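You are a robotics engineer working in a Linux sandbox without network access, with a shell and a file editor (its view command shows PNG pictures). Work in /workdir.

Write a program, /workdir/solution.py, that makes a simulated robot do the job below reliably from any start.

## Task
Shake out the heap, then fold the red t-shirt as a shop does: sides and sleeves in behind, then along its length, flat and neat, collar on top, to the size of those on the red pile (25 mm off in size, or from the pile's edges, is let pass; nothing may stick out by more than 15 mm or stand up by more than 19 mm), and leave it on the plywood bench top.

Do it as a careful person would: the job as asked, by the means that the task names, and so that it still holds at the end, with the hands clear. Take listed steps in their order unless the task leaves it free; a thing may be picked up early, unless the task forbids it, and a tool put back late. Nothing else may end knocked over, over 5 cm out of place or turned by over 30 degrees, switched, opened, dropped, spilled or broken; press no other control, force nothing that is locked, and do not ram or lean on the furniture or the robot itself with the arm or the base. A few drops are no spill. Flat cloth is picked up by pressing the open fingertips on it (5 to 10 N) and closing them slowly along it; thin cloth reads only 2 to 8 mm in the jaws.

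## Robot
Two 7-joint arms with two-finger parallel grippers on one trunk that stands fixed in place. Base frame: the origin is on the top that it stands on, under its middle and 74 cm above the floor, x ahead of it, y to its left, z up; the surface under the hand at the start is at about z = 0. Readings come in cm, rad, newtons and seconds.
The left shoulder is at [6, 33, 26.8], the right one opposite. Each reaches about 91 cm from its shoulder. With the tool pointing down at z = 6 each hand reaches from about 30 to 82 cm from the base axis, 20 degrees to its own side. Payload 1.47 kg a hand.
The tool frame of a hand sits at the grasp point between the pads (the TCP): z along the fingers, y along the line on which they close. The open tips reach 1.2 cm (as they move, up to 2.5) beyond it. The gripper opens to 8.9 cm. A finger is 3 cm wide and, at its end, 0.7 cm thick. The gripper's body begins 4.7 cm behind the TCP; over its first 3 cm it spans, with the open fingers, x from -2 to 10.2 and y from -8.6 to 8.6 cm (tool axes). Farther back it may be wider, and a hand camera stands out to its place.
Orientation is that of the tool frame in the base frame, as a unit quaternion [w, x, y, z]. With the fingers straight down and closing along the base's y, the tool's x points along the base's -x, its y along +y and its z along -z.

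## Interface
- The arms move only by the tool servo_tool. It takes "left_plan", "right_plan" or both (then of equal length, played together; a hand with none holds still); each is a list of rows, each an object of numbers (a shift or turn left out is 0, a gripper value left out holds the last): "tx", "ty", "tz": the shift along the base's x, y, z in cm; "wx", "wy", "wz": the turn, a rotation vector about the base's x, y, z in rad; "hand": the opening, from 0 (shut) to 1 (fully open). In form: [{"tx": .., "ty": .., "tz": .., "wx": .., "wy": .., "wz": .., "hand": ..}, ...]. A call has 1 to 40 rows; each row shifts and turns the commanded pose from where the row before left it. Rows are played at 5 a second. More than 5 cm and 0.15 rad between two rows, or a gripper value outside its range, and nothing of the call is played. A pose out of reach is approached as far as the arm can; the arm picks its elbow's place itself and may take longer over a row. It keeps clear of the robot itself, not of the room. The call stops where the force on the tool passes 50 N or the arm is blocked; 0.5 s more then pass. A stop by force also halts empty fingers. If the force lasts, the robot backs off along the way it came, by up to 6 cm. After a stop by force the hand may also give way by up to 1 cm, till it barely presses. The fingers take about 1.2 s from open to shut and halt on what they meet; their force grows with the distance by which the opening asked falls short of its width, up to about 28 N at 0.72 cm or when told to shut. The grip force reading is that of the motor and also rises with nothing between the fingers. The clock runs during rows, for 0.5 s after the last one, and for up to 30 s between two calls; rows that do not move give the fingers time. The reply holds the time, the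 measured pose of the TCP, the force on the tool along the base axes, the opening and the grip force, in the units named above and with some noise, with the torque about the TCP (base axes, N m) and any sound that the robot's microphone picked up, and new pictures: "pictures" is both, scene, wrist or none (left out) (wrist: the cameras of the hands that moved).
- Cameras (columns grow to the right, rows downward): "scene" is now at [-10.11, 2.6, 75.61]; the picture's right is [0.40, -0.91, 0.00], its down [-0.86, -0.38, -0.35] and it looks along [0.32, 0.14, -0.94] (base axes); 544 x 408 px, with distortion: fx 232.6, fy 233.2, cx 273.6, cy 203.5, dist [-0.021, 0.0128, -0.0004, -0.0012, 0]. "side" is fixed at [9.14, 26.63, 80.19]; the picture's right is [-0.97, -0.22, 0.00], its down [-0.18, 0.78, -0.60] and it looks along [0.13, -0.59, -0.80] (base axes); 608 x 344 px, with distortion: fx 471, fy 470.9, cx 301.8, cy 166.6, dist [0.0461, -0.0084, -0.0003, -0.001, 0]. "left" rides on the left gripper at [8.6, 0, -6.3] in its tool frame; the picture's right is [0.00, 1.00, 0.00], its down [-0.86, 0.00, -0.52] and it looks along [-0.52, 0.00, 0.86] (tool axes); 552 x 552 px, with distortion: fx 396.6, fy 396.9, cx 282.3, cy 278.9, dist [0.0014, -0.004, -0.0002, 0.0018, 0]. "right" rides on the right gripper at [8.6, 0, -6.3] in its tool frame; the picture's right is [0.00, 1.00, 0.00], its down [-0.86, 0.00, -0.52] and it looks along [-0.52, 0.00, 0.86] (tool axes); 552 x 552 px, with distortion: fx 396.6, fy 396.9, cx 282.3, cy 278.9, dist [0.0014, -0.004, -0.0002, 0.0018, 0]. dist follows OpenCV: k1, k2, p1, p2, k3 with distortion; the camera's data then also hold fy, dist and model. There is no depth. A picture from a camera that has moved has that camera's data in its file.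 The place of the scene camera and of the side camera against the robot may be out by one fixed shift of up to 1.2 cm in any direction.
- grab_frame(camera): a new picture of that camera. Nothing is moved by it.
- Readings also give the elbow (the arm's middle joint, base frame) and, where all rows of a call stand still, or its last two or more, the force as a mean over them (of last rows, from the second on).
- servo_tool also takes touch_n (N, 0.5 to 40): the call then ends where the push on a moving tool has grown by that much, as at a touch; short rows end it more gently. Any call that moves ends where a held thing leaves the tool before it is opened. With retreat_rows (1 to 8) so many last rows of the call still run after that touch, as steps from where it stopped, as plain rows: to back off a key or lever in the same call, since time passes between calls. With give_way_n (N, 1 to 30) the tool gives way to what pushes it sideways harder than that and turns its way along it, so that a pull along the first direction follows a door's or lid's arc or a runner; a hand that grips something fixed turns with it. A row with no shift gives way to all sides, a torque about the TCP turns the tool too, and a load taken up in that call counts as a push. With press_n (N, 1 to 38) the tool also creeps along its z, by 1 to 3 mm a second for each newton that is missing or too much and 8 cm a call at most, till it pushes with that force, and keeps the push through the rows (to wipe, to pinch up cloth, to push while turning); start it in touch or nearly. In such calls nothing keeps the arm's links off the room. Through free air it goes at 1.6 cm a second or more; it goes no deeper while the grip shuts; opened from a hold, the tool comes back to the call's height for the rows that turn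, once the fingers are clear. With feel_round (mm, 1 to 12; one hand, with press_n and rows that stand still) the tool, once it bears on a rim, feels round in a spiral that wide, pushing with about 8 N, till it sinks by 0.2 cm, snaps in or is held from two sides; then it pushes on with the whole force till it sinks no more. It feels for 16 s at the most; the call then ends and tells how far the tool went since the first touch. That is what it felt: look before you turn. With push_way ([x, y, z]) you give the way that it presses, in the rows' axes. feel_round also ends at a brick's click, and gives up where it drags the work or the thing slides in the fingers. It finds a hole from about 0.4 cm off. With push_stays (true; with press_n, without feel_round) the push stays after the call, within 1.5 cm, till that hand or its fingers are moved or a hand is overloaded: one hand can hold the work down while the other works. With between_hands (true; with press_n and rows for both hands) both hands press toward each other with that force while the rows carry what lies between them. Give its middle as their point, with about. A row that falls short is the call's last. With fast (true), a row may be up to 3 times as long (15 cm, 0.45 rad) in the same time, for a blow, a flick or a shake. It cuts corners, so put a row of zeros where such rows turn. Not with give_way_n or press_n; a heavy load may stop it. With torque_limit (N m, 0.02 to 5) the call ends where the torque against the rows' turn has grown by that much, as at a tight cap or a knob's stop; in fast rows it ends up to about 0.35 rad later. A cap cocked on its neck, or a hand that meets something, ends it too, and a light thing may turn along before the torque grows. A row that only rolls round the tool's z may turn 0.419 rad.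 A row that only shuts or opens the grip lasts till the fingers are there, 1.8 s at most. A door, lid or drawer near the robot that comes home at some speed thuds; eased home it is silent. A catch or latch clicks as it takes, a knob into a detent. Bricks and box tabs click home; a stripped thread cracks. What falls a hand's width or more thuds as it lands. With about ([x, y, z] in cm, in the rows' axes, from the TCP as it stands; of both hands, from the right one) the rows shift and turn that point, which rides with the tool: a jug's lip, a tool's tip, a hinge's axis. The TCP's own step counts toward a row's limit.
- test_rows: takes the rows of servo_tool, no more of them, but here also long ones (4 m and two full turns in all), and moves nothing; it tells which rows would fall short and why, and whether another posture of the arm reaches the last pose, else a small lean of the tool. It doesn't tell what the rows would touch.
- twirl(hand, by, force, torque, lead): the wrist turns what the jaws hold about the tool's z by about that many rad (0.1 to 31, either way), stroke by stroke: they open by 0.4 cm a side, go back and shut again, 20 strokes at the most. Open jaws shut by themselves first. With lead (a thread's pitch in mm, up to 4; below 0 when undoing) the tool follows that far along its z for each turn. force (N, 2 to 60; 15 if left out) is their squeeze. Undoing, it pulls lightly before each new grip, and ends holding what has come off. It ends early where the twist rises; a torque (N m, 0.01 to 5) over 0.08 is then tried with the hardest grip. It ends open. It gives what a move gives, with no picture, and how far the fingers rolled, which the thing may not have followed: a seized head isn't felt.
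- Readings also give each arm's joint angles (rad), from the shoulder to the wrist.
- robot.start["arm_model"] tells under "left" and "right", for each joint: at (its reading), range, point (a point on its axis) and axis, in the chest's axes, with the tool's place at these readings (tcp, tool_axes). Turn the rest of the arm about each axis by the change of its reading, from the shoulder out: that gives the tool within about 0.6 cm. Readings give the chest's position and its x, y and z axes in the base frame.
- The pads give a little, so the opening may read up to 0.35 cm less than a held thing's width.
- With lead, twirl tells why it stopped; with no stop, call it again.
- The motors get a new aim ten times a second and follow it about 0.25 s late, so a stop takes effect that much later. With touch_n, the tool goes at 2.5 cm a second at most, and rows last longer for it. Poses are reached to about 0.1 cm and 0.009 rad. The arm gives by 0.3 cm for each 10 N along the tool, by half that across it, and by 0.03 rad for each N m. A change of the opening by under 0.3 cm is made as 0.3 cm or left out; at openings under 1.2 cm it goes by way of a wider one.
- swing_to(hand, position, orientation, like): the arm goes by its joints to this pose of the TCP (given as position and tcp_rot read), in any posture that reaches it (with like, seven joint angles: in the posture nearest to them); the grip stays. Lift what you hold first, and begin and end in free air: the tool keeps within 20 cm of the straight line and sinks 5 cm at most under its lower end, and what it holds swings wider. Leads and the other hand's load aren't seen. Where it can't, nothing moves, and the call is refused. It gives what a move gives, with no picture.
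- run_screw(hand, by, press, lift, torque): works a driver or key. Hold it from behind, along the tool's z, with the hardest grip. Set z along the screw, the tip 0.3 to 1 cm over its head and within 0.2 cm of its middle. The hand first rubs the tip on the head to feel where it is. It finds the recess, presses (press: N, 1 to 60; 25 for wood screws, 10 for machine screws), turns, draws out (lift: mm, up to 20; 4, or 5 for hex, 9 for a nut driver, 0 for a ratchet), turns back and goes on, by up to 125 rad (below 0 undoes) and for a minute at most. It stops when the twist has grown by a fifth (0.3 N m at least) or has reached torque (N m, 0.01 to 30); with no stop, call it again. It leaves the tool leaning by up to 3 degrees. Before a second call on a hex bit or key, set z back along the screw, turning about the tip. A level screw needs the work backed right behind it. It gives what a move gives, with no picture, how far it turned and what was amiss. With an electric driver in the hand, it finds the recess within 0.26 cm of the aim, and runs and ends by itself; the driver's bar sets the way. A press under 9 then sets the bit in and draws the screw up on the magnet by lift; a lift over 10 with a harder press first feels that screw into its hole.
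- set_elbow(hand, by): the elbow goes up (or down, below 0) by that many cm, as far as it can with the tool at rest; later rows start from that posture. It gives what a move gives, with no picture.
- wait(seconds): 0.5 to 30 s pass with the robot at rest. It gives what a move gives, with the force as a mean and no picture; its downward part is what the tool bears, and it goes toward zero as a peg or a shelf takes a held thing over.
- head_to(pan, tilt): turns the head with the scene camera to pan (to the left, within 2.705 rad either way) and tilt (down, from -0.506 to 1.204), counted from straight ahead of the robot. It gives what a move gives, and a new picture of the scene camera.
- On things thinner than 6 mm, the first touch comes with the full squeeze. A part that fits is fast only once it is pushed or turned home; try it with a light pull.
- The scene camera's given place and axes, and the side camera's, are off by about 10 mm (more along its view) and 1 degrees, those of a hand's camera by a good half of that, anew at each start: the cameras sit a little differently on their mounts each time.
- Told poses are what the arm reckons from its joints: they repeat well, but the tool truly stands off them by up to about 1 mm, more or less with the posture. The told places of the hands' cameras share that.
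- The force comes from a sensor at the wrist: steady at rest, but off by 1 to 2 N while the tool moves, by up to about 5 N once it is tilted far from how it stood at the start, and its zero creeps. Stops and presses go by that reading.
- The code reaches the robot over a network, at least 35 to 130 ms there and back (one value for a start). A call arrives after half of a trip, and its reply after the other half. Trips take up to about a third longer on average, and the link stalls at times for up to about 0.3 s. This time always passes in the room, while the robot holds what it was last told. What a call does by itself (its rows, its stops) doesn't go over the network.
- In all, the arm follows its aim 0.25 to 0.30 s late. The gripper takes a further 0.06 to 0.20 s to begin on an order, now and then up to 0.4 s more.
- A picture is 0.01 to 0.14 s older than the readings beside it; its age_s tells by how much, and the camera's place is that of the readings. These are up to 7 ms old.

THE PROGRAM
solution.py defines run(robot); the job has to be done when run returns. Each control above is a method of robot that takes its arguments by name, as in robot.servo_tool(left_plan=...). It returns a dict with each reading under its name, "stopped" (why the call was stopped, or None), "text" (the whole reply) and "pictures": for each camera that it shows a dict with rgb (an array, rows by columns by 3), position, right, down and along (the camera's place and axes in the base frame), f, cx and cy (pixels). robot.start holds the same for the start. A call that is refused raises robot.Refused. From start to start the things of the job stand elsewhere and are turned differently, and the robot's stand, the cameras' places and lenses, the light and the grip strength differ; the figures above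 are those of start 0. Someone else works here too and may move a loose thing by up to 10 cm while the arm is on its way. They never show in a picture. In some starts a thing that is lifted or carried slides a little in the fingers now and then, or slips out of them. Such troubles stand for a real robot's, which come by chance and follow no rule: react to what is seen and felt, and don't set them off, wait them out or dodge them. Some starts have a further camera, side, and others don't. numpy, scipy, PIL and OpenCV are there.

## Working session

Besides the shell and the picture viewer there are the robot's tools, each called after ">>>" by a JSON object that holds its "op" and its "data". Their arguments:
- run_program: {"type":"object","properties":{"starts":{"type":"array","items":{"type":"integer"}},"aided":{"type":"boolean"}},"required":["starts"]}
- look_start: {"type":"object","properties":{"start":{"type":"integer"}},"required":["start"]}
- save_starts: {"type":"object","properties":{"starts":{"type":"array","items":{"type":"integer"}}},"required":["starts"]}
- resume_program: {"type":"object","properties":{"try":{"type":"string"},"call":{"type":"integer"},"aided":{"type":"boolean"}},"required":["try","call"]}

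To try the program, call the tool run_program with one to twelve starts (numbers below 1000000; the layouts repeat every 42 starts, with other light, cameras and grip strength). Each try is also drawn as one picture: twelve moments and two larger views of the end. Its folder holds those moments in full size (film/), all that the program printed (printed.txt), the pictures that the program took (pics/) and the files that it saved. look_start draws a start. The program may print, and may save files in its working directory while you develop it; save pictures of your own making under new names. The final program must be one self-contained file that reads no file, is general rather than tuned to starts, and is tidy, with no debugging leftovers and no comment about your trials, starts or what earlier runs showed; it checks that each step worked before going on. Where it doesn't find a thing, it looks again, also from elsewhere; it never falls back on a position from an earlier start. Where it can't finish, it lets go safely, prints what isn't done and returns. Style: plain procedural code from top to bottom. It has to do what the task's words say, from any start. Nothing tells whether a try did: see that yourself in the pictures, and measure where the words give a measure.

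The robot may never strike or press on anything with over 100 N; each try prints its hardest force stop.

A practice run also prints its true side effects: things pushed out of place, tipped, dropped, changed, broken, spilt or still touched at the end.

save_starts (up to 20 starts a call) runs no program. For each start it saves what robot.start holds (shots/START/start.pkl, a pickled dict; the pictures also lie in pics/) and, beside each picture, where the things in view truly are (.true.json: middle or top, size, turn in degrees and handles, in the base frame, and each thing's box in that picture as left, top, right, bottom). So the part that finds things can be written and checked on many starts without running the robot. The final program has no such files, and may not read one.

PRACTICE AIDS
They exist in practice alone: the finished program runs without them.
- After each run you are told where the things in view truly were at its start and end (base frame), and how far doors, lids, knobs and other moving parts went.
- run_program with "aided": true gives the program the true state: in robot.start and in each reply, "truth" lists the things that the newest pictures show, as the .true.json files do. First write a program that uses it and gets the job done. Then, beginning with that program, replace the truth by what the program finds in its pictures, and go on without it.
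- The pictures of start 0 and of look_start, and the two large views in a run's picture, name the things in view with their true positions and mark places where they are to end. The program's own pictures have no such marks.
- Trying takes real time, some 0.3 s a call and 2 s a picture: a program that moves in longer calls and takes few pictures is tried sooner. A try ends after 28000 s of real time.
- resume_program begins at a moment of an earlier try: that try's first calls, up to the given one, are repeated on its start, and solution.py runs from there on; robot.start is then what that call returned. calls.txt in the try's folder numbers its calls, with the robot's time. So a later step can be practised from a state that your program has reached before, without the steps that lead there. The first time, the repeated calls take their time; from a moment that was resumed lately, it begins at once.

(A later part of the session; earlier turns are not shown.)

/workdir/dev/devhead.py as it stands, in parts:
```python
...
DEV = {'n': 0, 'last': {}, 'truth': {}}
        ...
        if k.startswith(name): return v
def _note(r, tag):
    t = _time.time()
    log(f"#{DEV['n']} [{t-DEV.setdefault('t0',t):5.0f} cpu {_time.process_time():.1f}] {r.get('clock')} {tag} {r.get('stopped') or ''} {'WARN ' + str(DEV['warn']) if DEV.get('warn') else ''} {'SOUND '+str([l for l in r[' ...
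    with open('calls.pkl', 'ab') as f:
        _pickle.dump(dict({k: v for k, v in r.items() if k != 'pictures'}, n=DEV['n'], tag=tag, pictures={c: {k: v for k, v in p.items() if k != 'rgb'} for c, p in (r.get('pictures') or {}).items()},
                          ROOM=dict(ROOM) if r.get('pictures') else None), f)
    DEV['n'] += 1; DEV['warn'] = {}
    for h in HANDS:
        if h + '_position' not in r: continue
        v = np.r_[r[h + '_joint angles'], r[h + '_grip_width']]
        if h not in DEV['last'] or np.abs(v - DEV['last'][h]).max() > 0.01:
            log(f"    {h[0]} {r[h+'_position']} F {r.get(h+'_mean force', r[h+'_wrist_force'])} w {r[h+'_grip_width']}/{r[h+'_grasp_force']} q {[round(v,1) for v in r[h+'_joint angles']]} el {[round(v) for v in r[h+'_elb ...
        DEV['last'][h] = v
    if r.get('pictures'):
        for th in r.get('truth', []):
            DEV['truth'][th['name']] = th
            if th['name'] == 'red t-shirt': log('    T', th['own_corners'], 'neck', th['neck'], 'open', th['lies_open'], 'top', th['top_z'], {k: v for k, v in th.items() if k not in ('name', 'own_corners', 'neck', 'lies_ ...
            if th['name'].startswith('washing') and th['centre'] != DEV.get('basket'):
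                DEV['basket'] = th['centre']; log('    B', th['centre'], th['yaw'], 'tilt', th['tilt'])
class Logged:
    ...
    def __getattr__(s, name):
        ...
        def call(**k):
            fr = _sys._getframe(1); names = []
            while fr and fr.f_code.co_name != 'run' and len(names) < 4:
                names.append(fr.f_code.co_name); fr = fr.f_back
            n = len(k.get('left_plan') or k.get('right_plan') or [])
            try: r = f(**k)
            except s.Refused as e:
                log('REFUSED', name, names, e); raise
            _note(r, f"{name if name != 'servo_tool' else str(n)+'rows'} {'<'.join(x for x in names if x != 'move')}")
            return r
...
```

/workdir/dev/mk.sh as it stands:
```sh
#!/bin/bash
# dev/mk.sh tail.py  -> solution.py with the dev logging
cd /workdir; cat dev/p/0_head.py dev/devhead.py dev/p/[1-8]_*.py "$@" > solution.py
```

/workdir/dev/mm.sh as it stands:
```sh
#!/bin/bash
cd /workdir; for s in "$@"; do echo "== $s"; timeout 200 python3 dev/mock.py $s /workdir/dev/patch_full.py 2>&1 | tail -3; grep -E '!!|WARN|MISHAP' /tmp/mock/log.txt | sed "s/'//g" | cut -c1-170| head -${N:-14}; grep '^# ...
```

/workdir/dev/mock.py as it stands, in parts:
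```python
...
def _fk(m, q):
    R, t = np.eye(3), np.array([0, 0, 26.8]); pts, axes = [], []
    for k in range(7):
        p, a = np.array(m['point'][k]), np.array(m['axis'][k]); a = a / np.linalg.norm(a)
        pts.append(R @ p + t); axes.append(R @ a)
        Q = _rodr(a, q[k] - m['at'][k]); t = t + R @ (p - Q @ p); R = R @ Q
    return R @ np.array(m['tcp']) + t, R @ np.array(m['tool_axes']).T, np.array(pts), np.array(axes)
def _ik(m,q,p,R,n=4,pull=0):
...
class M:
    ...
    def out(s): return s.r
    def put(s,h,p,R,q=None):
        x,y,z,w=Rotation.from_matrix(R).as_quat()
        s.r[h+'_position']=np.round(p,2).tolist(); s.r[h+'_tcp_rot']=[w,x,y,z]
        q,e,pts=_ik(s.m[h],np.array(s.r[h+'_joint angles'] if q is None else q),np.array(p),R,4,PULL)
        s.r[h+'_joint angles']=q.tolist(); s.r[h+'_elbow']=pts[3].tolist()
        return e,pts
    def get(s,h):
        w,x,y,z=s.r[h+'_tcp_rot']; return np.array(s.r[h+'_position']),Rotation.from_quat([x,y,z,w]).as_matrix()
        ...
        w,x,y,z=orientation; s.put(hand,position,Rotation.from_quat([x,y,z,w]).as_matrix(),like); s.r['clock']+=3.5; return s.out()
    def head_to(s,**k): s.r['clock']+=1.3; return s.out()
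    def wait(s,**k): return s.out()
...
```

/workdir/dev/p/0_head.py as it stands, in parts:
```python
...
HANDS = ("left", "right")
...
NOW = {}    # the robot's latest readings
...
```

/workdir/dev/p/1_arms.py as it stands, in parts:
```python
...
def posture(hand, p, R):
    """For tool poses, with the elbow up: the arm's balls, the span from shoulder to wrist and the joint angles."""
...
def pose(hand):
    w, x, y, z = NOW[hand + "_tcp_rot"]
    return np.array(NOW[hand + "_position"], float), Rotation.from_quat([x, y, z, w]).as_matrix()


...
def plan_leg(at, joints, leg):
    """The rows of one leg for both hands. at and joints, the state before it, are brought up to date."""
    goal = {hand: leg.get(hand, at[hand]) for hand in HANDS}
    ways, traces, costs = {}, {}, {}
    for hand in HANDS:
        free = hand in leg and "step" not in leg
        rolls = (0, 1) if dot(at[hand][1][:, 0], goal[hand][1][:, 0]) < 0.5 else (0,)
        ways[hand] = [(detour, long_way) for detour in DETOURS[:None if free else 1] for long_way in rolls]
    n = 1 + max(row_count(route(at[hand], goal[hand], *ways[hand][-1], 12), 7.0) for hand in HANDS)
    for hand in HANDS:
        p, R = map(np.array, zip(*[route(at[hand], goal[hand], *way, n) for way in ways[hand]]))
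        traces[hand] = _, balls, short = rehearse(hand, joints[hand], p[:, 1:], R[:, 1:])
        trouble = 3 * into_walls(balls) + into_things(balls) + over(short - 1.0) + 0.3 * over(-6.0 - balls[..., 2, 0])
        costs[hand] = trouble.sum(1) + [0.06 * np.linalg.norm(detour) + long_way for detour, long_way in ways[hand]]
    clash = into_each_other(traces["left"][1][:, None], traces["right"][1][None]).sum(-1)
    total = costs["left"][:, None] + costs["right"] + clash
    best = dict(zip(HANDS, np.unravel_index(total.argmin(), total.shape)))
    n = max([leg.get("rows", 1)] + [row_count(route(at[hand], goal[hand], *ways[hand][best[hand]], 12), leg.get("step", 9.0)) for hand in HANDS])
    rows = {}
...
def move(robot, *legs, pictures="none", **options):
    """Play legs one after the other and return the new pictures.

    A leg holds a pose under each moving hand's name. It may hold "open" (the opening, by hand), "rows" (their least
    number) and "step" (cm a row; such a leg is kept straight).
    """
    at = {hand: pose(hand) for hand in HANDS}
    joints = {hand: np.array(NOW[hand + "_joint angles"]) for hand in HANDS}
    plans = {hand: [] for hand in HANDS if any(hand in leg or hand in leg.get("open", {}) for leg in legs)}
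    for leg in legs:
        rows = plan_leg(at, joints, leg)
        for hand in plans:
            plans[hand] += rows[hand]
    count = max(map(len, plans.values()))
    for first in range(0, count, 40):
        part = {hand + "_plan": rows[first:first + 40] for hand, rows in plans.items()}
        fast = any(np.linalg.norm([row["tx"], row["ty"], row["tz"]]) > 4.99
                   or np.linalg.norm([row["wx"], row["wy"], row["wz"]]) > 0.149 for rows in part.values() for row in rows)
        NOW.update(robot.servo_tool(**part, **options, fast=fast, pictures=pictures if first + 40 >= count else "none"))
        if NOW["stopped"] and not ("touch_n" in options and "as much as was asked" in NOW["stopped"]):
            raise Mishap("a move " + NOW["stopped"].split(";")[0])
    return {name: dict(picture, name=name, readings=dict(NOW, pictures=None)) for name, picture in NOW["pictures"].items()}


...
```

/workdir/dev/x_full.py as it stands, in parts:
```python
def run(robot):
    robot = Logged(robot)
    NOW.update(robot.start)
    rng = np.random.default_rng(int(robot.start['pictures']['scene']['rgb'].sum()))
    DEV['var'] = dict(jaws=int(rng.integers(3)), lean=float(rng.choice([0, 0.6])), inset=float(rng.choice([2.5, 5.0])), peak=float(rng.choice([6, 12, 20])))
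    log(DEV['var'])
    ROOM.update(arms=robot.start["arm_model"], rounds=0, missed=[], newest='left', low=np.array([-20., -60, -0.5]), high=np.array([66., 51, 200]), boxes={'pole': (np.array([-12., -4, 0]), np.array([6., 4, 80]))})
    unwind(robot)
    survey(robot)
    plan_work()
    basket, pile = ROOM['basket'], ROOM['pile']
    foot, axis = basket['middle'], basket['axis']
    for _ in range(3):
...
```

```bash
cd /workdir; cat runs/010_start*/log.txt | grep -oE 'off [0-9]+' | awk '{print $2}' | sort -n | uniq -c | tr '\n' ';'; echo; grep -hE 'off ([89]|1[0-9]|2[0-9]) ' runs/010_start*/log.txt | cut -c1-170 | head -20; grep -h 'stopped\|short' runs/010_start*/log.txt | grep -v 'as much as was asked' | cut -c1-220 | head -20
```

```text
    203 0;    195 1;    118 2;     44 3;     23 4;     36 5;     35 6;     18 7;     13 8;     22 9;     14 10;      7 11;      9 12;      3 13;      1 14;      1 15;      4 17;
    r [41.41, -33.73, 29.61] F [0.0, 0.0, 0.0] w 8.88/0.1 q [-1.0, -0.6, 0.8, 2.2, 0.4, 1.4, 2.7] el [1, -19, 52] off 15 tilt 0
    r [11.92, -69.94, 46.87] F [0.1, -0.3, -0.3] w 0.0/22.2 q [-0.6, -0.6, -0.5, 1.8, -0.3, 1.6, 0.2] el [-5, -29, 54] off 11 tilt 13
    r [43.92, -7.14, 12.5] F [-1.1, 0.2, -0.1] w 8.88/0.1 q [-0.4, 0.6, 0.6, 2.0, 0.7, 1.3, 0.8] el [25, -38, 49] off 8 tilt 65
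    r [43.11, -5.95, 14.77] F [-1.1, 0.1, -0.2] w 8.88/0.1 q [-0.6, 0.6, 0.8, 2.0, 0.7, 1.2, 0.9] el [24, -40, 49] off 10 tilt 65
    r [31.99, -4.23, 16.49] F [-1.1, 1.0, -0.6] w 8.88/0.1 q [-0.6, -0.5, 1.0, 2.8, 1.8, 1.3, 0.7] el [0, -24, 54] off 11 tilt 65
    r [28.99, 8.63, 17.41] F [-1.4, 0.9, -0.3] w 0.31/27.8 q [-0.5, -0.5, 1.3, 2.7, 2.1, 1.1, 0.8] el [-2, -23, 54] off 13 tilt 65
    r [44.21, -34.47, 60.09] F [0.6, 1.2, -1.2] w 0.29/28.0 q [-1.1, -0.5, 0.7, 1.3, 0.1, 1.7, -0.5] el [5, -23, 55] off 11 tilt 26
    r [44.32, -37.33, 60.0] F [0.3, 3.6, -1.1] w 0.29/27.8 q [-1.1, -0.4, 0.7, 1.3, 0.1, 1.7, -0.6] el [5, -24, 55] off 10 tilt 26
    r [44.3, -36.43, 60.04] F [0.2, 2.7, -1.4] w 0.29/27.6 q [-1.1, -0.4, 0.7, 1.3, 0.1, 1.7, -0.6] el [5, -24, 55] off 10 tilt 26
    r [64.05, -36.99, 12.38] F [0.1, 3.8, -1.2] w 0.29/28.4 q [-0.7, 0.6, 0.7, 1.7, -0.4, 1.0, -0.8] el [24, -42, 49] off 8 tilt 0
    r [63.92, -27.92, 17.48] F [-0.3, 1.1, -0.4] w 0.29/28.2 q [-0.5, 0.5, 0.8, 1.6, -0.4, 1.1, -0.7] el [24, -39, 50] off 8 tilt 0
    r [38.22, -3.26, 47.95] F [0.0, 0.4, -0.4] w 3.48/0.1 q [-0.6, -0.5, 1.0, 1.5, 0.3, 1.6, 0.4] el [-1, -23, 54] off 12 tilt 13
    r [31.28, 30.08, 3.28] F [-0.1, 0.2, -0.3] w 4.49/0.1 q [0.7, 1.2, 0.9, 1.1, -0.9, 1.2, -0.7] el [25, -11, 35] off 10 tilt 0
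    r [31.4, 30.32, 2.69] F [0.72, 0.54, 6.39] w 0.77/3.6 q [0.7, 1.2, 0.9, 1.1, -0.9, 1.2, -0.7] el [25, -11, 35] off 10 tilt 0
    r [31.25, 30.06, 9.76] F [0.0, -0.1, -0.8] w 0.72/3.4 q [0.7, 1.1, 0.9, 1.1, -0.8, 1.3, -0.7] el [24, -12, 37] off 9 tilt 0
    r [12.96, -73.66, 47.0] F [0.0, 0.2, 0.1] w 0.0/18.7 q [-0.5, -0.5, -0.7, 1.7, -0.3, 1.6, -0.1] el [-4, -32, 55] off 10 tilt 13
    l [26.24, 66.41, 46.91] F [0.2, -0.1, -0.1] w 0.0/22.2 q [-0.4, -0.5, -0.5, 1.8, -0.2, 1.5, -0.1] el [-3, 32, 55] off 8 tilt 13
    r [21.36, -66.72, 47.88] F [-0.1, -0.4, 0.2] w 0.0/20.9 q [-0.2, -0.4, -0.8, 1.5, -0.0, 1.8, -0.5] el [-1, -35, 56] off 8 tilt 13
    r [10.45, -71.14, 47.87] F [0.3, 0.1, 0.0] w 0.0/21.1 q [-0.2, -0.3, -1.1, 1.4, -0.1, 1.9, -0.7] el [-2, -36, 55] off 8 tilt 13
    r [26.0, -1.78, 3.68] F [-0.1, -0.4, 0.0] w 5.04/0.1 q [-0.9, -0.6, 1.9, 2.4, 0.8, 1.0, -0.4] el [-2, -16, 50] off 17 tilt 13
#35 [  948 cpu 4.3] 96.0 5rows shake  WARN {'l short': 2.9} 
#45 [ 1512 cpu 6.0] 130.3 5rows shake  WARN {'l short': 4.7} 
#55 [ 2008 cpu 7.8] 159.7 5rows shake  WARN {'l short': 2.6} 
#27 [  656 cpu 3.2] 71.3 10rows catch_lowest  WARN {'l short': 34.5, 'l basket/3': 1.4} 
#30 [  762 cpu 3.5] 77.3 10rows catch_lowest  WARN {'l short': 33.5} 
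#45 [ 1289 cpu 5.2] 106.7 10rows catch_lowest  WARN {'l short': 33.2} 
#46 [ 1321 cpu 5.3] 109.0 9rows catch_lowest  WARN {'l short': 15.4} 
#47 [ 1333 cpu 5.4] 109.8 8rows catch_lowest  WARN {'l walls': 1.4, 'l short': 44.1, 'l pile/3': 4.0, 'l basket/3': 7.5} 
#48 [ 1346 cpu 5.4] 110.6 1rows   WARN {'l walls': 6.3, 'l short': 39.6, 'l pile/3': 7.2, 'l basket/3': 7.5} 
#49 [ 1386 cpu 5.6] 113.6 10rows catch_lowest  WARN {'l short': 25.0} 
#52 [ 1464 cpu 5.9] 119.4 10rows catch_lowest  WARN {'l short': 2.5} 
#55 [ 1547 cpu 6.2] 125.5 10rows catch_lowest  WARN {'l short': 33.1} 
#58 [ 1644 cpu 6.5] 132.8 10rows catch_lowest  WARN {'l short': 33.4} 
#59 [ 1679 cpu 6.6] 135.3 9rows catch_lowest  WARN {'l short': 15.4} 
#64 [ 1833 cpu 7.1] 147.5 6rows catch_lowest  WARN {'l short': 11.4} 
#72 [ 2020 cpu 8.0] 163.2 10rows catch_lowest  WARN {'l short': 32.6} 
#14 [   66 cpu 1.4] 29.8 21rows carry_basket stopped in row 7 (right hand): the held thing left the tool; the commanded pose is now the measured one  SOUND ['heard: thud']
```

```bash
cd /workdir; python3 - <<'E'
p='dev/p/1_arms.py'; s=open(p).read()
s=s.replace('''    for first in range(0, count, 40):
        part = {hand + "_plan": rows[first:first + 40] for hand, rows in plans.items()}''','''    most = 40
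    if _sys._getframe(1).f_code.co_name in DEV.get('split', ()): most = -(-count // DEV['split'][_sys._getframe(1).f_code.co_name])  # DEV
    for first in range(0, count, most):
        part = {hand + "_plan": rows[first:first + most] for hand, rows in plans.items()}''')
s=s.replace('pictures=pictures if first + 40 >= count else "none"','pictures=pictures if first + most >= count or most < 40 else "none"')
open(p,'w').write(s)
p='dev/x_full.py'; s=open(p).read()
s=s.replace("inset=float(rng.choice([2.5, 5.0])), peak=float(rng.choice([6, 12, 20])))","inset=float(rng.choice([2.2, 3.5])), peak=float(rng.choice([6, 10, 16])))\n    DEV['split'] = dict(lay_and_fold=3, fold_near_side=2, fold_length=3)")
open(p,'w').write(s)
E
export OPENBLAS_NUM_THREADS=1; dev/mk.sh dev/x_full.py; N=4 dev/mm.sh 1 0 15 21 6 19 39 | grep -E '==|!!|grab|Error|MISHAP'
```

```text
== 1
  !! {arms: (0.7, 9)} of 11
#53 [    6 cpu 6.3] 128.3 grab_frame    
== 0
#53 [    6 cpu 6.4] 128.3 grab_frame    
== 15
  !! {right farwall: (1.5, 1)} of 10
#53 [    6 cpu 6.4] 127.5 grab_frame    
== 21
#53 [    6 cpu 6.5] 127.3 grab_frame    
== 6
  !! {arms: (7.5, 5), right j7: (0.0, 7)} of 8
#53 [    6 cpu 6.6] 131.1 grab_frame    
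== 19
  !! {arms: (0.8, 5)} of 16
#53 [    6 cpu 6.3] 124.9 grab_frame    
== 39
MISHAP the right arm has no room
#67 [    9 cpu 8.8] 161.1 grab_frame    
```

```bash
cd /workdir; export OPENBLAS_NUM_THREADS=1; for s in 39 6 15; do N=12 dev/mm.sh $s; done; N=0 dev/mm.sh 39; grep -B8 -m1 MISHAP /tmp/mock/log.txt | cut -c1-200;  grep work /tmp/mock/log.txt
```

```text
== 39
MISHAP the right arm has no room
#38 [    4 cpu 4.5] 90.5 1rows   WARN {r walls: 4.2} 
#52 [    7 cpu 7.1] 127.7 11rows lay_and_fold<g  WARN {r short: 4.0} 
#67 [    8 cpu 8.7] 161.1 grab_frame    
== 6
#36 [    4 cpu 4.0] 88.9 28rows shake<shake  WARN {r short: 4.8} 
#37 [    4 cpu 4.0] 90.5 5rows shake<shake  WARN {r short: 5.8} 
  !! {arms: (7.5, 5), right j7: (0.0, 7)} of 8
#44 [    5 cpu 5.3] 108.5 8rows fold_near_side<g  WARN {l clash: 27.1, r clash: 27.1} 
  !! {right j7: (0.0, 0), arms: (1.0, 0)} of 7
  !! {arms: (1.4, 11)} of 13
#47 [    5 cpu 5.5] 116.3 13rows pinch<fold_length  WARN {l clash: 6.9, r clash: 6.9, l basket/11: 1.7} 
  !! {arms: (1.3, 3)} of 4
#48 [    5 cpu 5.6] 117.7 4rows pinch<fold_length  WARN {l clash: 6.6, l basket/11: 1.8, r clash: 6.6} 
  !! {arms: (7.3, 1)} of 14
#49 [    6 cpu 6.3] 121.1 14rows fold_length  WARN {l clash: 27.0, l basket/11: 1.7, r clash: 27.0} 
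  !! {arms: (6.1, 13)} of 14
#53 [    6 cpu 6.5] 131.1 grab_frame    
== 15
#36 [    4 cpu 3.8] 88.1 28rows shake<shake  WARN {l short: 3.1} 
#38 [    4 cpu 4.5] 92.7 12rows lay_and_fold<g  WARN {r walls: 2.0} 
  !! {right farwall: (1.5, 1)} of 10
#42 [    5 cpu 4.8] 104.9 13rows pinch<take_near_side<fold_near_side  WARN {r pile/10: 2.3} 
#43 [    5 cpu 4.8] 106.3 4rows pinch<take_near_side<fold_near_side  WARN {r pile/10: 2.3} 
#44 [    5 cpu 5.1] 108.3 7rows fold_near_side<g  WARN {r pile/10: 1.7} 
#49 [    6 cpu 5.9] 119.3 9rows fold_length  WARN {r short: 8.7, l clash: 7.7, r clash: 7.7} 
  !! {right short: (1.5, 6), arms: (0.5, 6)} of 9
  !! {arms: (3.6, 5)} of 14
#52 [    6 cpu 6.0] 127.5 14rows look_down  WARN {l clash: 14.5, r short: 5.2, r clash: 14.5} 
#53 [    6 cpu 6.0] 127.5 grab_frame    
== 39
#67 [    8 cpu 8.4] 161.1 grab_frame    
    l [43.15, 4.93, 71.48] F [0.0, 0.0, 0.0] w 0.4/25 q [0.5, -0.2, 0.2, 1.2, -0.4, 1.3, 1.0] el [4, 33, 57] off 2 tilt 52
    r [43.47, -48.09, 71.02] F [0.0, 0.0, 0.0] w 0.4/25 q [1.1, -0.7, -1.0, 1.2, 0.2, 1.5, 0.3] el [1, -50, 51] off 16 tilt 65
    T [[25.9, -23.8, 0.9], [36.2, -20.3, 0.1], [26.8, -33.2, 0.8], [27.9, -16.1, 0.1]] neck [46.0, -25.9, 0.4] open 0.12 top 13.1 
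  length 50.992469823898894 {'left': np.float64(0.0), 'right': np.float64(0.0)}
#37 [    4 cpu 3.9] 89.7 5rows shake<shake   
    l [43.15, 3.93, 71.48] F [0.0, 0.0, 0.0] w 0.4/25 q [0.5, -0.2, 0.3, 1.2, -0.4, 1.3, 1.0] el [5, 32, 57] off 1 tilt 52
    r [43.47, -47.09, 71.02] F [0.0, 0.0, 0.0] w 0.4/25 q [1.0, -0.7, -0.9, 1.2, 0.2, 1.5, 0.3] el [1, -49, 51] off 16 tilt 65
    T [[25.9, -23.8, 0.9], [36.2, -20.3, 0.1], [26.8, -33.2, 0.8], [27.9, -16.1, 0.1]] neck [46.0, -25.9, 0.4] open 0.12 top 13.1 
MISHAP the right arm has no room
  work {'free': array([-75. ,  11.9]), 'way': 1, 'size': (np.float64(37.9999961099362), np.float64(28.600002763420385)), 'middle': np.float64(-19.062637329101562), 'side_fold': 60.5, 'last_fold': 0.0} [-43.8  11.9]
```

```bash
cd /workdir; export OPENBLAS_NUM_THREADS=1; N=0 dev/mm.sh 6; grep -E 'jaws|work|strip' /tmp/mock/log.txt; sed -n '/^#41/,$p' /tmp/mock/log.txt | grep -v '^    [TB]' | cut -c1-200 | head -48
```

```text
== 6
#53 [    7 cpu 6.9] 131.1 grab_frame    
{'jaws': 1, 'lean': 0.6, 'inset': 2.2, 'peak': 16.0}
  work {'free': array([-75. ,   2.7]), 'way': 1, 'size': (np.float64(38.00000088419177), np.float64(28.5999994910173)), 'middle': np.float64(-28.340420246124268), 'side_fold': 60.5, 'last_fold': np.float64(0.13026516641833297)} [-37.9   2.7]
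  strip 62.0 28.0 arm 34.51115144803774 apart 22.565414283709416
#41 [    5 cpu 4.9] 102.1 14rows look_down   
    l [44.98, -5.4, 46.6] F [0.0, 0.0, 0.0] w 3.5/0 q [0.9, 0.1, -0.3, 1.4, 0.4, 1.4, -1.0] el [12, 28, 56] off 0 tilt 26
    r [45.01, -51.31, 46.55] F [0.0, 0.0, 0.0] w 3.5/0 q [0.3, 0.4, -1.4, 1.1, 0.8, 2.3, -2.4] el [20, -34, 53] off 8 tilt 26
  front up False
  near corner right [ 24.5 -59.5   0. ] [0.7 0.7 0. ] across 35.99999996399995 along -59.499999940500025
  near corner left [14.5 -9.5  0. ] [ 0.9 -0.3  0. ] across 45.99999995399998 along -9.499999990500033
#42 [    5 cpu 5.0] 104.9 11rows pinch<take_near_side<fold_near_side   
    l [16.18, -10.12, 3.12] F [0.0, 0.0, 0.0] w 4.5/0 q [1.2, 0.3, 0.1, 2.3, -0.1, 0.5, -0.5] el [10, 21, 54] off 1 tilt 0
    r [26.13, -58.63, 3.39] F [0.0, 0.0, 0.0] w 4.5/0 q [0.6, 1.4, -1.6, 2.4, 1.3, 1.6, -1.0] el [32, -20, 32] off 37 tilt 13
#43 [    5 cpu 5.1] 106.3 4rows pinch<take_near_side<fold_near_side   
    l [16.18, -10.12, 3.12] F [0.0, 0.0, 0.0] w 0.4/25 q [1.2, 0.3, 0.1, 2.3, -0.1, 0.5, -0.5] el [10, 21, 54] off 1 tilt 0
    r [26.13, -58.63, 3.39] F [0.0, 0.0, 0.0] w 0.4/25 q [0.6, 1.4, -1.6, 2.4, 1.3, 1.6, -1.0] el [32, -20, 32] off 37 tilt 13
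  flap left 15.720000464662931
  flap right 6.1517550778056815
  !! {'arms': (7.5, 5), 'right j7': (0.0, 7)} of 8
#44 [    5 cpu 5.4] 108.5 8rows fold_near_side<g  WARN {'l clash': 27.1, 'r clash': 27.1} 
    l [26.66, -10.12, 13.58] F [0.0, 0.0, 0.0] w 0.4/25 q [0.9, 0.3, 0.1, 1.9, 0.4, 1.2, -0.8] el [15, 22, 53] off 1 tilt 26
    r [30.51, -58.25, 7.85] F [0.0, 0.0, 0.0] w 0.4/25 q [0.8, 1.2, -1.5, 2.3, 0.8, 1.4, -2.9] el [29, -18, 38] off 31 tilt 26
  !! {'right j7': (0.0, 0), 'arms': (1.0, 0)} of 7
#45 [    5 cpu 5.5] 110.5 7rows fold_near_side<g   
    l [48.66, -10.12, 4.15] F [0.0, 0.0, 0.0] w 0.4/25 q [0.7, 1.0, -0.0, 1.0, 0.3, 1.5, -1.0] el [27, 15, 38] off 0 tilt 26
    r [39.13, -58.25, 4.17] F [0.0, 0.0, 0.0] w 0.4/25 q [0.6, 1.2, -1.4, 2.0, 0.9, 1.4, -2.8] el [32, -21, 36] off 28 tilt 26
#46 [    5 cpu 5.6] 113.1 10rows look_down   
    l [45.0, -5.36, 46.58] F [0.0, 0.0, 0.0] w 3.5/0 q [0.6, 0.1, -0.0, 1.4, 0.4, 1.4, -1.0] el [12, 29, 56] off 0 tilt 26
    r [44.99, -51.29, 46.56] F [0.0, 0.0, 0.0] w 3.5/0 q [0.3, 0.5, -1.6, 1.1, 0.9, 2.4, -2.4] el [22, -34, 52] off 10 tilt 26
  !! {'arms': (1.4, 11)} of 13
#47 [    5 cpu 5.7] 116.3 13rows pinch<fold_length  WARN {'l clash': 6.9, 'r clash': 6.9, 'l basket/11': 1.7} 
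    l [35.22, -0.96, 3.08] F [0.0, 0.0, 0.0] w 6.5/0 q [0.8, 0.3, 0.1, 2.3, -0.0, 0.5, -2.3] el [15, 23, 53] off 1 tilt 0
    r [58.79, -1.29, 3.56] F [0.0, 0.0, 0.0] w 6.5/0 q [0.9, 1.3, -1.1, 0.9, 1.2, 1.8, -2.8] el [29, -14, 32] off 9 tilt 26
  !! {'arms': (1.3, 3)} of 4
#48 [    6 cpu 5.7] 117.7 4rows pinch<fold_length  WARN {'l clash': 6.6, 'l basket/11': 1.8, 'r clash': 6.6} 
    l [35.22, -0.96, 3.08] F [0.0, 0.0, 0.0] w 0.4/25 q [0.8, 0.3, 0.1, 2.3, -0.0, 0.5, -2.3] el [15, 23, 53] off 1 tilt 0
    r [58.79, -1.29, 3.56] F [0.0, 0.0, 0.0] w 0.4/25 q [0.9, 1.3, -1.1, 0.9, 1.2, 1.8, -2.8] el [29, -14, 32] off 9 tilt 26
  strip 62.0 28.0 arm 34.51115144803774 apart 22.565414283709416
  !! {'arms': (7.3, 1)} of 14
#49 [    6 cpu 6.6] 121.1 14rows fold_length  WARN {'l clash': 27.0, 'l basket/11': 1.7, 'r clash': 27.0} 
    l [33.72, 12.9, 20.24] F [0.0, 0.0, 0.0] w 0.4/25 q [0.7, -0.4, -0.1, 2.5, -0.0, 1.0, 0.1] el [1, 38, 56] off 1 tilt 0
    r [56.41, 12.33, 20.18] F [0.0, 0.0, 0.0] w 0.4/25 q [1.3, 1.1, -1.4, 1.1, 1.3, 1.6, -1.6] el [19, -9, 39] off 13 tilt 13
  !! {'arms': (6.1, 13)} of 14
#50 [    7 cpu 6.7] 124.5 14rows fold_length   
    l [31.71, 7.17, 20.13] F [0.0, 0.0, 0.0] w 0.4/25 q [0.6, -0.0, 0.4, 2.1, -0.3, 1.4, 1.0] el [8, 29, 56] off 0 tilt 26
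    r [54.67, 6.73, 19.85] F [0.0, 0.0, 0.0] w 0.4/25 q [1.3, 0.9, -1.3, 1.6, 1.5, 1.6, -0.9] el [16, -11, 44] off 16 tilt 39
  !! {'arms': (11.3, 3)} of 12
#51 [    7 cpu 6.8] 127.5 12rows fold_length   
    l [31.34, -33.97, 4.31] F [0.0, 0.0, 0.0] w 0.4/25 q [1.0, 1.0, 0.4, 1.2, -0.6, 0.8, 0.8] el [20, 10, 39] off 5 tilt 13
    r [54.28, -35.43, 4.15] F [0.0, 0.0, 0.0] w 0.4/25 q [0.9, 1.1, -1.4, 2.0, 1.4, 1.6, -1.1] el [27, -16, 39] off 25 tilt 26
  !! {'arms': (9.5, 5)} of 15
#52 [    7 cpu 6.9] 131.1 15rows look_down  WARN {'l clash': 32.8, 'r clash': 32.8} 
```

```bash
cd /workdir; ls runs/010_start0; head -c 1500 runs/010_start0/calls.txt; python3 - <<'E'
import pickle
m=pickle.load(open('/workdir/shots/0/start.pkl','rb'))['arm_model']
print(m['left']['range']); print(m['right']['range'])
E
```

```text
calls.pkl
calls.txt
film
film.png
log.txt
pics
printed.txt
solution.py
1 3.6 s swing_to
2 7.4 s swing_to
3 9.3 s servo_tool
4 11.4 s servo_tool
5 13.3 s servo_tool
6 15.2 s servo_tool
7 18.3 s servo_tool
8 19.8 s servo_tool
9 23.1 s servo_tool
10 24.6 s servo_tool
11 27.2 s servo_tool
12 31.2 s servo_tool
13 33.1 s servo_tool
14 38.7 s servo_tool
15 39.9 s servo_tool
16 42.5 s servo_tool
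17 44.0 s servo_tool
18 45.5 s servo_tool
19 47.1 s head_to
20 50.0 s servo_tool
21 52.1 s servo_tool
22 54.4 s servo_tool
23 57.9 s servo_tool
24 64.4 s servo_tool
25 66.3 s servo_tool
26 67.6 s servo_tool
27 74.5 s servo_tool
28 78.0 s servo_tool
29 79.8 s servo_tool
30 84.0 s servo_tool
31 86.9 s servo_tool
32 88.3 s servo_tool
33 95.2 s servo_tool
34 96.1 s servo_tool
35 101.4 s servo_tool
36 103.3 s servo_tool
37 104.6 s servo_tool
38 111.5 s servo_tool
39 112.4 s servo_tool
40 117.5 s servo_tool
41 119.4 s servo_tool
42 120.8 s servo_tool
43 127.7 s servo_tool
44 128.5 s servo_tool
45 133.7 s servo_tool
46 135.7 s servo_tool
47 137.1 s servo_tool
48 141.0 s servo_tool
49 145.6 s servo_tool
50 147.9 s servo_tool
51 150.1 s servo_tool
52 154.1 s servo_tool
53 157.6 s servo_tool
54 159.9 s servo_tool
55 163.7 s servo_tool
56 167.2 s servo_tool
57 171.1 s servo_tool
58 174.1 s servo_tool
59 177.5 s servo_tool
60 181.7 s servo_tool
61 185.8 s servo_tool
62 194.4 s servo_tool
63 195.5 s servo_tool
[[-3.05433, 3.05433], [-2.02458, 2.05949], [-3.05433, 3.05433], [-0.05236, 3.15905], [-3.05433, 3.05433], [-1.65806, 3.10669], [-3.05433, 3.05433]]
[[-3.05433, 3.05433], [-2.02458, 2.05949], [-3.05433, 3.05433], [-0.05236, 3.15905], [-3.05433, 3.05433], [-1.65806, 3.10669], [-3.05433, 3.05433]]
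```

```bash
cd /workdir; python3 - <<'E'
p='dev/p/1_arms.py'; s=open(p).read()
s=s.replace('''    at = {hand: pose(hand) for hand in HANDS}
    joints = {hand: np.array(NOW[hand + "_joint angles"]) for hand in HANDS}
    plans =''','''    for hand in HANDS:
        sag = posture(hand, *pose(hand))[0][2] - NOW[hand + "_elbow"]
        if np.linalg.norm(sag) > 11.0 and sag[2] > 1.5:
            NOW.update(robot.set_elbow(hand=hand, by=float(sag[2])))
    at = {hand: pose(hand) for hand in HANDS}
    joints = {hand: np.array(NOW[hand + "_joint angles"]) for hand in HANDS}
    plans =''')
open(p,'w').write(s)
p='dev/devhead.py'; s=open(p).read()
s=s.replace("def _note(r, tag):","def _note(r, tag, args=None):").replace("n=DEV['n'], tag=tag,","n=DEV['n'], tag=tag, args=args,").replace("""if x != 'move')}")""","""if x != 'move')}", k)""")
open(p,'w').write(s)
p='dev/mock.py'; s=open(p).read()
s=s.replace("    def head_to(","""    def set_elbow(s,hand,by):
        p,R=s.get(hand); m=s.m[hand]; q=np.array(s.r[hand+'_joint angles']); z0=_fk(m,q)[2][3][2]
        for it in range(100):
            pp,RR,pts,axes=_fk(m,q); nv=np.linalg.svd(np.r_[np.cross(axes,pp-pts).T,30*axes.T])[2][-1]
            c=[_ik(m,q+d*nv,p,R) for d in (-.05,.05)]; b=max(c,key=lambda c:c[2][3][2])
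            if b[2][3][2]<pts[3][2]+0.02 or pts[3][2]>z0+by: break
            q=b[0]
        s.put(hand,p,R,q); s.r['clock']+=1.5; return s.out()
    def head_to(""")
open(p,'w').write(s)
E
export OPENBLAS_NUM_THREADS=1; dev/mk.sh dev/x_full.py;  for s in 39 6 23 1; do N=8 dev/mm.sh $s; grep -c set_elbow /tmp/mock/log.txt; done
```

```text
== 39
#55 [    9 cpu 8.8] 129.3 grab_frame    
2
== 6
#48 [    7 cpu 7.5] 115.8 9rows pinch<fold_length  WARN {l basket/11: 1.7} 
#49 [    7 cpu 7.6] 117.2 4rows pinch<fold_length  WARN {l basket/11: 1.8} 
#50 [    8 cpu 8.5] 120.4 13rows fold_length  WARN {l basket/11: 1.7} 
#55 [    9 cpu 8.8] 131.3 grab_frame    
2
== 23
  !! {arms: (1.9, 7)} of 11
#33 [    4 cpu 4.8] 82.9 11rows pinch<take_corner<change_grip  WARN {l clash: 6.5, r clash: 6.5} 
#36 [    5 cpu 5.3] 90.1 28rows shake<shake  WARN {r short: 15.3} 
#37 [    5 cpu 5.3] 91.7 5rows shake<shake  WARN {r short: 11.7} 
  !! {arms: (0.6, 10)} of 11
#38 [    6 cpu 6.2] 94.5 11rows lay_and_fold<g  WARN {r short: 19.1, l clash: 12.2, r clash: 12.2} 
  !! {arms: (4.8, 0)} of 11
  !! {arms: (1.6, 5)} of 10
#55 [    9 cpu 8.8] 133.1 grab_frame    
2
== 1
#37 [    5 cpu 5.5] 91.2 28rows shake<shake  WARN {l short: 6.2} 
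#39 [    6 cpu 6.4] 95.6 11rows lay_and_fold<g  WARN {r walls: 1.9} 
  !! {right farwall: (1.4, 2)} of 11
#54 [    8 cpu 7.9] 128.4 grab_frame    
1
```

>>> {"op": "run_program", "data": {"starts": [0,1,2,15,17,21,5,6,11,19,23,39], "aided": true}}

```text
start 0: the program ran to its end; ended at 199 s after 62 calls; force stops 0; side effects: stage tee is still touched; picture: runs/012_start0/film.png
truly, at the start (base frame, cm): plywood bench top top [34.0, -22.0, 0.0], turned -90.0 degrees; red t-shirt middle [18.6, -5.4, 4.6], its own corners (two of the hem, then the upper outer ends) [[8.8, -1.1, 0.2], [12.0, -3.0, 0.2], [9.0, -9.3, 3.0], [9.1, -8.0, 0.4]], the middle of its top edge [24.5, -7.5, 7.9], 13% lying open; washing basket middle [46.3, 27.1, 4.3], turned 151.0 degrees
truly, at the end (base frame, cm): plywood bench top top [34.0, -22.0, 0.0], turned -90.0 degrees; red t-shirt middle [46.2, -13.3, 50.0], its own corners (two of the hem, then the upper outer ends) [[43.6, 22.6, 61.3], [48.5, 14.3, 40.0], [50.3, -34.7, 35.9], [40.7, -17.3, 32.6]], the middle of its top edge [46.4, -44.3, 58.0], 18% lying open

start 1: the program ran to its end; ended at 167 s after 53 calls; force stops 0; side effects: stage tee is still touched; picture: runs/012_start1/film.png
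truly, at the start (base frame, cm): plywood bench top top [34.0, -27.0, 0.0], turned -90.0 degrees; red t-shirt middle [18.7, -10.4, 4.6], its own corners (two of the hem, then the upper outer ends) [[8.8, -6.1, 0.2], [12.0, -8.0, 0.2], [9.0, -14.3, 3.0], [9.1, -13.0, 0.4]], the middle of its top edge [24.5, -12.5, 7.9], 13% lying open; folded red t-shirt middle [21.9, -69.8, 3.7], turned -84.0 degrees; folded red t-shirt middle [23.3, -68.7, 1.7], turned -87.0 degrees; shirt board middle [22.5, -69.4, 0.4], turned -85.0 degrees; washing basket middle [34.3, 27.9, 4.3], turned -176.0 degrees
truly, at the end (base frame, cm): plywood bench top top [34.0, -27.0, 0.0], turned -90.0 degrees; red t-shirt middle [47.3, 2.5, 42.6], its own corners (two of the hem, then the upper outer ends) [[48.3, -18.7, 10.1], [47.6, 28.1, 12.4], [47.3, 31.6, 57.8], [43.7, -32.7, 56.0]], the middle of its top edge [46.0, 0.1, 41.2], 10% lying open

start 2: the program ran to its end; ended at 201 s after 68 calls; force stops 0; side effects: shirt basket was pushed out of place; picture: runs/012_start2/film.png
truly, at the start (base frame, cm): plywood bench top top [34.0, -27.0, 0.0], turned -90.0 degrees; red t-shirt middle [19.4, -11.6, 4.6], its own corners (two of the hem, then the upper outer ends) [[29.2, -15.9, 0.2], [26.0, -14.0, 0.2], [29.0, -7.7, 3.0], [28.9, -9.0, 0.4]], the middle of its top edge [13.5, -9.5, 7.9], 12% lying open; washing basket middle [33.4, 15.3, 4.3], turned 176.0 degrees; folded red t-shirt middle [16.5, -68.6, 3.7], turned -83.0 degrees; folded red t-shirt middle [18.0, -67.3, 1.7], turned -86.0 degrees; shirt board middle [17.2, -68.1, 0.4], turned -84.0 degrees
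truly, at the end (base frame, cm): plywood bench top top [34.0, -27.0, 0.0], turned -90.0 degrees; red t-shirt middle [52.9, -16.1, 2.3], its own corners (two of the hem, then the upper outer ends) [[66.9, -14.7, 0.3], [56.7, -25.6, 0.2], [43.0, -18.9, 1.1], [46.0, -23.4, 2.7]], the middle of its top edge [38.0, -24.9, 1.5], 21% lying open

start 15: the program ran to its end; ended at 195 s after 63 calls; force stops 0; side effects: none; picture: runs/012_start15/film.png
truly, at the start (base frame, cm): plywood bench top top [34.0, -27.0, 0.0], turned -90.0 degrees; red t-shirt middle [19.6, -12.5, 4.1], its own corners (two of the hem, then the upper outer ends) [[29.1, -11.2, 0.9], [18.8, -14.7, 0.1], [28.2, -1.8, 0.8], [27.1, -18.9, 0.1]], the middle of its top edge [9.0, -9.1, 0.4], 12% lying open; washing basket middle [45.0, 17.1, 4.3], turned 175.0 degrees; folded red t-shirt middle [18.6, -59.4, 3.7], turned -102.0 degrees; folded red t-shirt middle [20.1, -59.1, 1.7], turned -104.0 degrees; shirt board middle [19.3, -59.2, 0.4], turned -103.0 degrees
truly, at the end (base frame, cm): plywood bench top top [34.0, -27.0, 0.0], turned -90.0 degrees; red t-shirt middle [52.2, -21.8, 1.8], its own corners (two of the hem, then the upper outer ends) [[60.9, -15.3, 1.6], [36.7, -25.7, 1.3], [44.4, -23.3, 1.4], [58.9, -28.1, 0.1]], the middle of its top edge [50.6, -24.0, 3.5], 25% lying open

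start 17: the program ran to its end; ended at 186 s after 57 calls; force stops 0; side effects: stage tee is still touched; picture: runs/012_start17/film.png
truly, at the start (base frame, cm): plywood bench top top [29.0, -27.0, 0.0], turned -90.0 degrees; red t-shirt middle [14.4, -11.6, 4.6], its own corners (two of the hem, then the upper outer ends) [[24.2, -15.9, 0.2], [21.0, -14.0, 0.2], [24.0, -7.7, 3.0], [23.9, -9.0, 0.4]], the middle of its top edge [8.6, -9.5, 7.9], 12% lying open; folded red t-shirt middle [12.8, -60.3, 3.7], turned -105.0 degrees; folded red t-shirt middle [14.2, -59.6, 1.7], turned -108.0 degrees; washing basket middle [36.0, 19.2, 4.3], turned 177.0 degrees; shirt board middle [13.5, -60.1, 0.4], turned -107.0 degrees
truly, at the end (base frame, cm): plywood bench top top [29.0, -27.0, 0.0], turned -90.0 degrees; red t-shirt middle [44.3, -8.8, 1.7], its own corners (two of the hem, then the upper outer ends) [[50.3, -32.6, 2.9], [34.7, -36.3, 3.9], [24.2, -1.6, 6.2], [42.7, 12.2, 1.8]], the middle of its top edge [41.7, 18.0, 0.2], 49% lying open; washing basket middle [11.9, -58.6, 8.9], turned 177.0 degrees; folded red t-shirt middle [14.2, -59.6, 1.7], turned -108.0 degrees; folded red t-shirt middle [12.8, -60.3, 3.7], turned -105.0 degrees; shirt board middle [13.5, -60.1, 0.4], turned -107.0 degrees

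start 21: the program ran to its end; ended at 192 s after 61 calls; force stops 1, the hardest at 50 N; side effects: stage tee is still touched; picture: runs/012_start21/film.png
truly, at the start (base frame, cm): plywood bench top top [34.0, -27.0, 0.0], turned -90.0 degrees; red t-shirt middle [19.6, -12.5, 4.1], its own corners (two of the hem, then the upper outer ends) [[29.1, -11.2, 0.9], [18.8, -14.7, 0.1], [28.2, -1.8, 0.8], [27.2, -18.9, 0.1]], the middle of its top edge [9.0, -9.1, 0.4], 12% lying open; washing basket middle [48.5, 15.9, 4.3], turned -169.0 degrees; folded red t-shirt middle [16.2, -67.5, 3.7], turned -85.0 degrees; folded red t-shirt middle [17.7, -66.6, 1.7], turned -88.0 degrees; shirt board middle [16.8, -67.1, 0.4], turned -87.0 degrees
truly, at the end (base frame, cm): plywood bench top top [34.0, -27.0, 0.0], turned -90.0 degrees; red t-shirt middle [58.8, -14.3, 2.6], its own corners (two of the hem, then the upper outer ends) [[38.7, 12.0, 2.6], [54.5, 16.2, 0.4], [58.8, -36.5, 0.1], [70.3, -4.6, 3.4]], the middle of its top edge [59.3, -33.6, 4.6], 34% lying open

start 5: the program ran to its end; ended at 165 s after 54 calls; force stops 0; side effects: none; picture: runs/012_start5/film.png
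truly, at the start (base frame, cm): plywood bench top top [21.0, -8.0, 0.0], turned 90.0 degrees; red t-shirt middle [36.3, -24.6, 4.6], its own corners (two of the hem, then the upper outer ends) [[46.2, -28.9, 0.2], [43.0, -27.0, 0.2], [46.0, -20.7, 3.0], [45.9, -22.1, 0.4]], the middle of its top edge [30.5, -22.5, 7.9], 13% lying open; washing basket middle [26.8, -55.6, 4.3], turned 20.0 degrees
truly, at the end (base frame, cm): plywood bench top top [21.0, -8.0, 0.0], turned 90.0 degrees; red t-shirt middle [48.3, -15.9, 0.0], its own corners (two of the hem, then the upper outer ends) [[64.2, -15.2, -21.8], [45.3, -20.0, 2.6], [30.7, -4.3, 0.2], [47.7, -25.2, 1.9]], the middle of its top edge [37.5, -31.9, 0.2], 31% lying open

start 6: the program ran to its end; ended at 167 s after 56 calls; force stops 0; side effects: stage tee is still touched; picture: runs/012_start6/film.png
truly, at the start (base frame, cm): plywood bench top top [21.0, -8.0, 0.0], turned 90.0 degrees; red t-shirt middle [36.3, -24.6, 4.6], its own corners (two of the hem, then the upper outer ends) [[46.2, -28.9, 0.2], [43.0, -27.0, 0.2], [46.0, -20.7, 3.0], [45.9, -22.1, 0.4]], the middle of its top edge [30.5, -22.5, 7.9], 13% lying open; washing basket middle [28.5, -57.2, 4.3], turned 29.0 degrees; folded red t-shirt middle [37.3, 22.5, 3.7], turned 94.0 degrees; folded red t-shirt middle [35.8, 21.6, 1.7], turned 92.0 degrees; shirt board middle [36.7, 22.1, 0.4], turned 93.0 degrees
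truly, at the end (base frame, cm): plywood bench top top [21.0, -8.0, 0.0], turned 90.0 degrees; red t-shirt middle [46.8, -24.7, 34.2], its own corners (two of the hem, then the upper outer ends) [[46.1, -43.0, 50.1], [41.2, -3.0, 50.3], [42.5, -5.4, 11.3], [44.5, -42.0, 17.6]], the middle of its top edge [47.6, -27.6, 5.7], 8% lying open

start 11: the program ran to its end; ended at 195 s after 65 calls; force stops 0; side effects: none; picture: runs/012_start11/film.png
truly, at the start (base frame, cm): plywood bench top top [21.0, 22.0, 0.0], turned 90.0 degrees; red t-shirt middle [36.4, 5.4, 4.6], its own corners (two of the hem, then the upper outer ends) [[46.2, 1.1, 0.2], [43.0, 3.0, 0.2], [46.0, 9.3, 3.0], [45.9, 7.9, 0.4]], the middle of its top edge [30.5, 7.5, 7.9], 13% lying open; folded red t-shirt middle [32.1, 62.0, 3.7], turned 89.0 degrees; washing basket middle [30.0, -20.6, 4.3], turned 12.0 degrees; folded red t-shirt middle [30.4, 61.7, 1.7], turned 87.0 degrees; shirt board middle [31.5, 61.6, 0.4], turned 88.0 degrees
truly, at the end (base frame, cm): plywood bench top top [21.0, 22.0, 0.0], turned 90.0 degrees; red t-shirt middle [45.1, 22.8, 2.5], its own corners (two of the hem, then the upper outer ends) [[57.0, 20.2, 1.9], [40.2, 29.9, 1.0], [31.4, 22.2, 2.0], [45.5, 27.3, 7.6]], the middle of its top edge [42.2, 22.1, 1.9], 20% lying open

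start 19: the program ran to its end; ended at 171 s after 54 calls; force stops 0; side effects: stage tee is still touched; picture: runs/012_start19/film.png
truly, at the start (base frame, cm): plywood bench top top [21.0, 22.0, 0.0], turned 90.0 degrees; red t-shirt middle [35.4, 7.5, 4.1], its own corners (two of the hem, then the upper outer ends) [[25.9, 6.2, 0.9], [36.2, 9.7, 0.1], [26.8, -3.2, 0.8], [27.9, 13.9, 0.1]], the middle of its top edge [46.0, 4.0, 0.4], 12% lying open; folded red t-shirt middle [31.8, 62.8, 3.7], turned 75.0 degrees; folded red t-shirt middle [30.4, 62.2, 1.7], turned 72.0 degrees; shirt board middle [31.1, 62.6, 0.4], turned 73.0 degrees; washing basket middle [30.4, -28.5, 4.3], turned 20.0 degrees
truly, at the end (base frame, cm): plywood bench top top [21.0, 22.0, 0.0], turned 90.0 degrees; red t-shirt middle [45.0, 11.3, 45.1], its own corners (two of the hem, then the upper outer ends) [[49.8, 29.4, 24.9], [42.2, 32.9, 67.7], [44.5, -5.8, 65.4], [46.5, 10.5, 9.7]], the middle of its top edge [42.2, -7.7, 33.7], 12% lying open

start 23: the program ran to its end; ended at 151 s after 49 calls; force stops 0; side effects: stage tee is still touched; picture: runs/012_start23/film.png
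truly, at the start (base frame, cm): plywood bench top top [21.0, -18.0, 0.0], turned 90.0 degrees; red t-shirt middle [35.4, -32.5, 4.1], its own corners (two of the hem, then the upper outer ends) [[25.9, -33.8, 0.9], [36.2, -30.3, 0.1], [26.7, -43.2, 0.8], [27.9, -26.1, 0.1]], the middle of its top edge [46.0, -36.0, 0.4], 12% lying open; washing basket middle [27.4, -63.3, 4.3], turned -25.0 degrees; folded red t-shirt middle [36.7, 21.9, 3.7], turned 106.0 degrees; folded red t-shirt middle [35.6, 21.0, 1.7], turned 103.0 degrees; shirt board middle [36.2, 21.4, 0.4], turned 105.0 degrees
truly, at the end (base frame, cm): plywood bench top top [21.0, -18.0, 0.0], turned 90.0 degrees; red t-shirt middle [46.8, -18.5, 45.2], its own corners (two of the hem, then the upper outer ends) [[51.8, -42.5, 33.7], [46.3, -53.2, 45.6], [38.8, -13.0, 27.3], [47.1, 5.1, 55.9]], the middle of its top edge [45.2, 4.8, 54.7], 18% lying open

start 39: the program ran to its end; ended at 242 s after 73 calls; force stops 0; side effects: none; picture: runs/012_start39/film.png
truly, at the start (base frame, cm): plywood bench top top [21.0, -8.0, 0.0], turned 90.0 degrees; red t-shirt middle [35.4, -22.5, 4.1], its own corners (two of the hem, then the upper outer ends) [[25.9, -23.8, 0.9], [36.2, -20.3, 0.1], [26.8, -33.2, 0.8], [27.9, -16.1, 0.1]], the middle of its top edge [46.0, -25.9, 0.4], 12% lying open; washing basket middle [26.0, -59.7, 4.3], turned 10.0 degrees; folded red t-shirt middle [37.6, 31.5, 3.7], turned 88.0 degrees; folded red t-shirt middle [35.9, 31.5, 1.7], turned 86.0 degrees
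truly, at the end (base frame, cm): plywood bench top top [21.0, -8.0, 0.0], turned 90.0 degrees; red t-shirt middle [40.4, -16.2, 1.5], its own corners (two of the hem, then the upper outer ends) [[46.8, -7.8, 3.0], [24.6, -20.4, 0.9], [34.4, -21.2, 0.4], [53.9, -20.4, 2.5]], the middle of its top edge [37.2, -20.3, 2.7], 28% lying open
```

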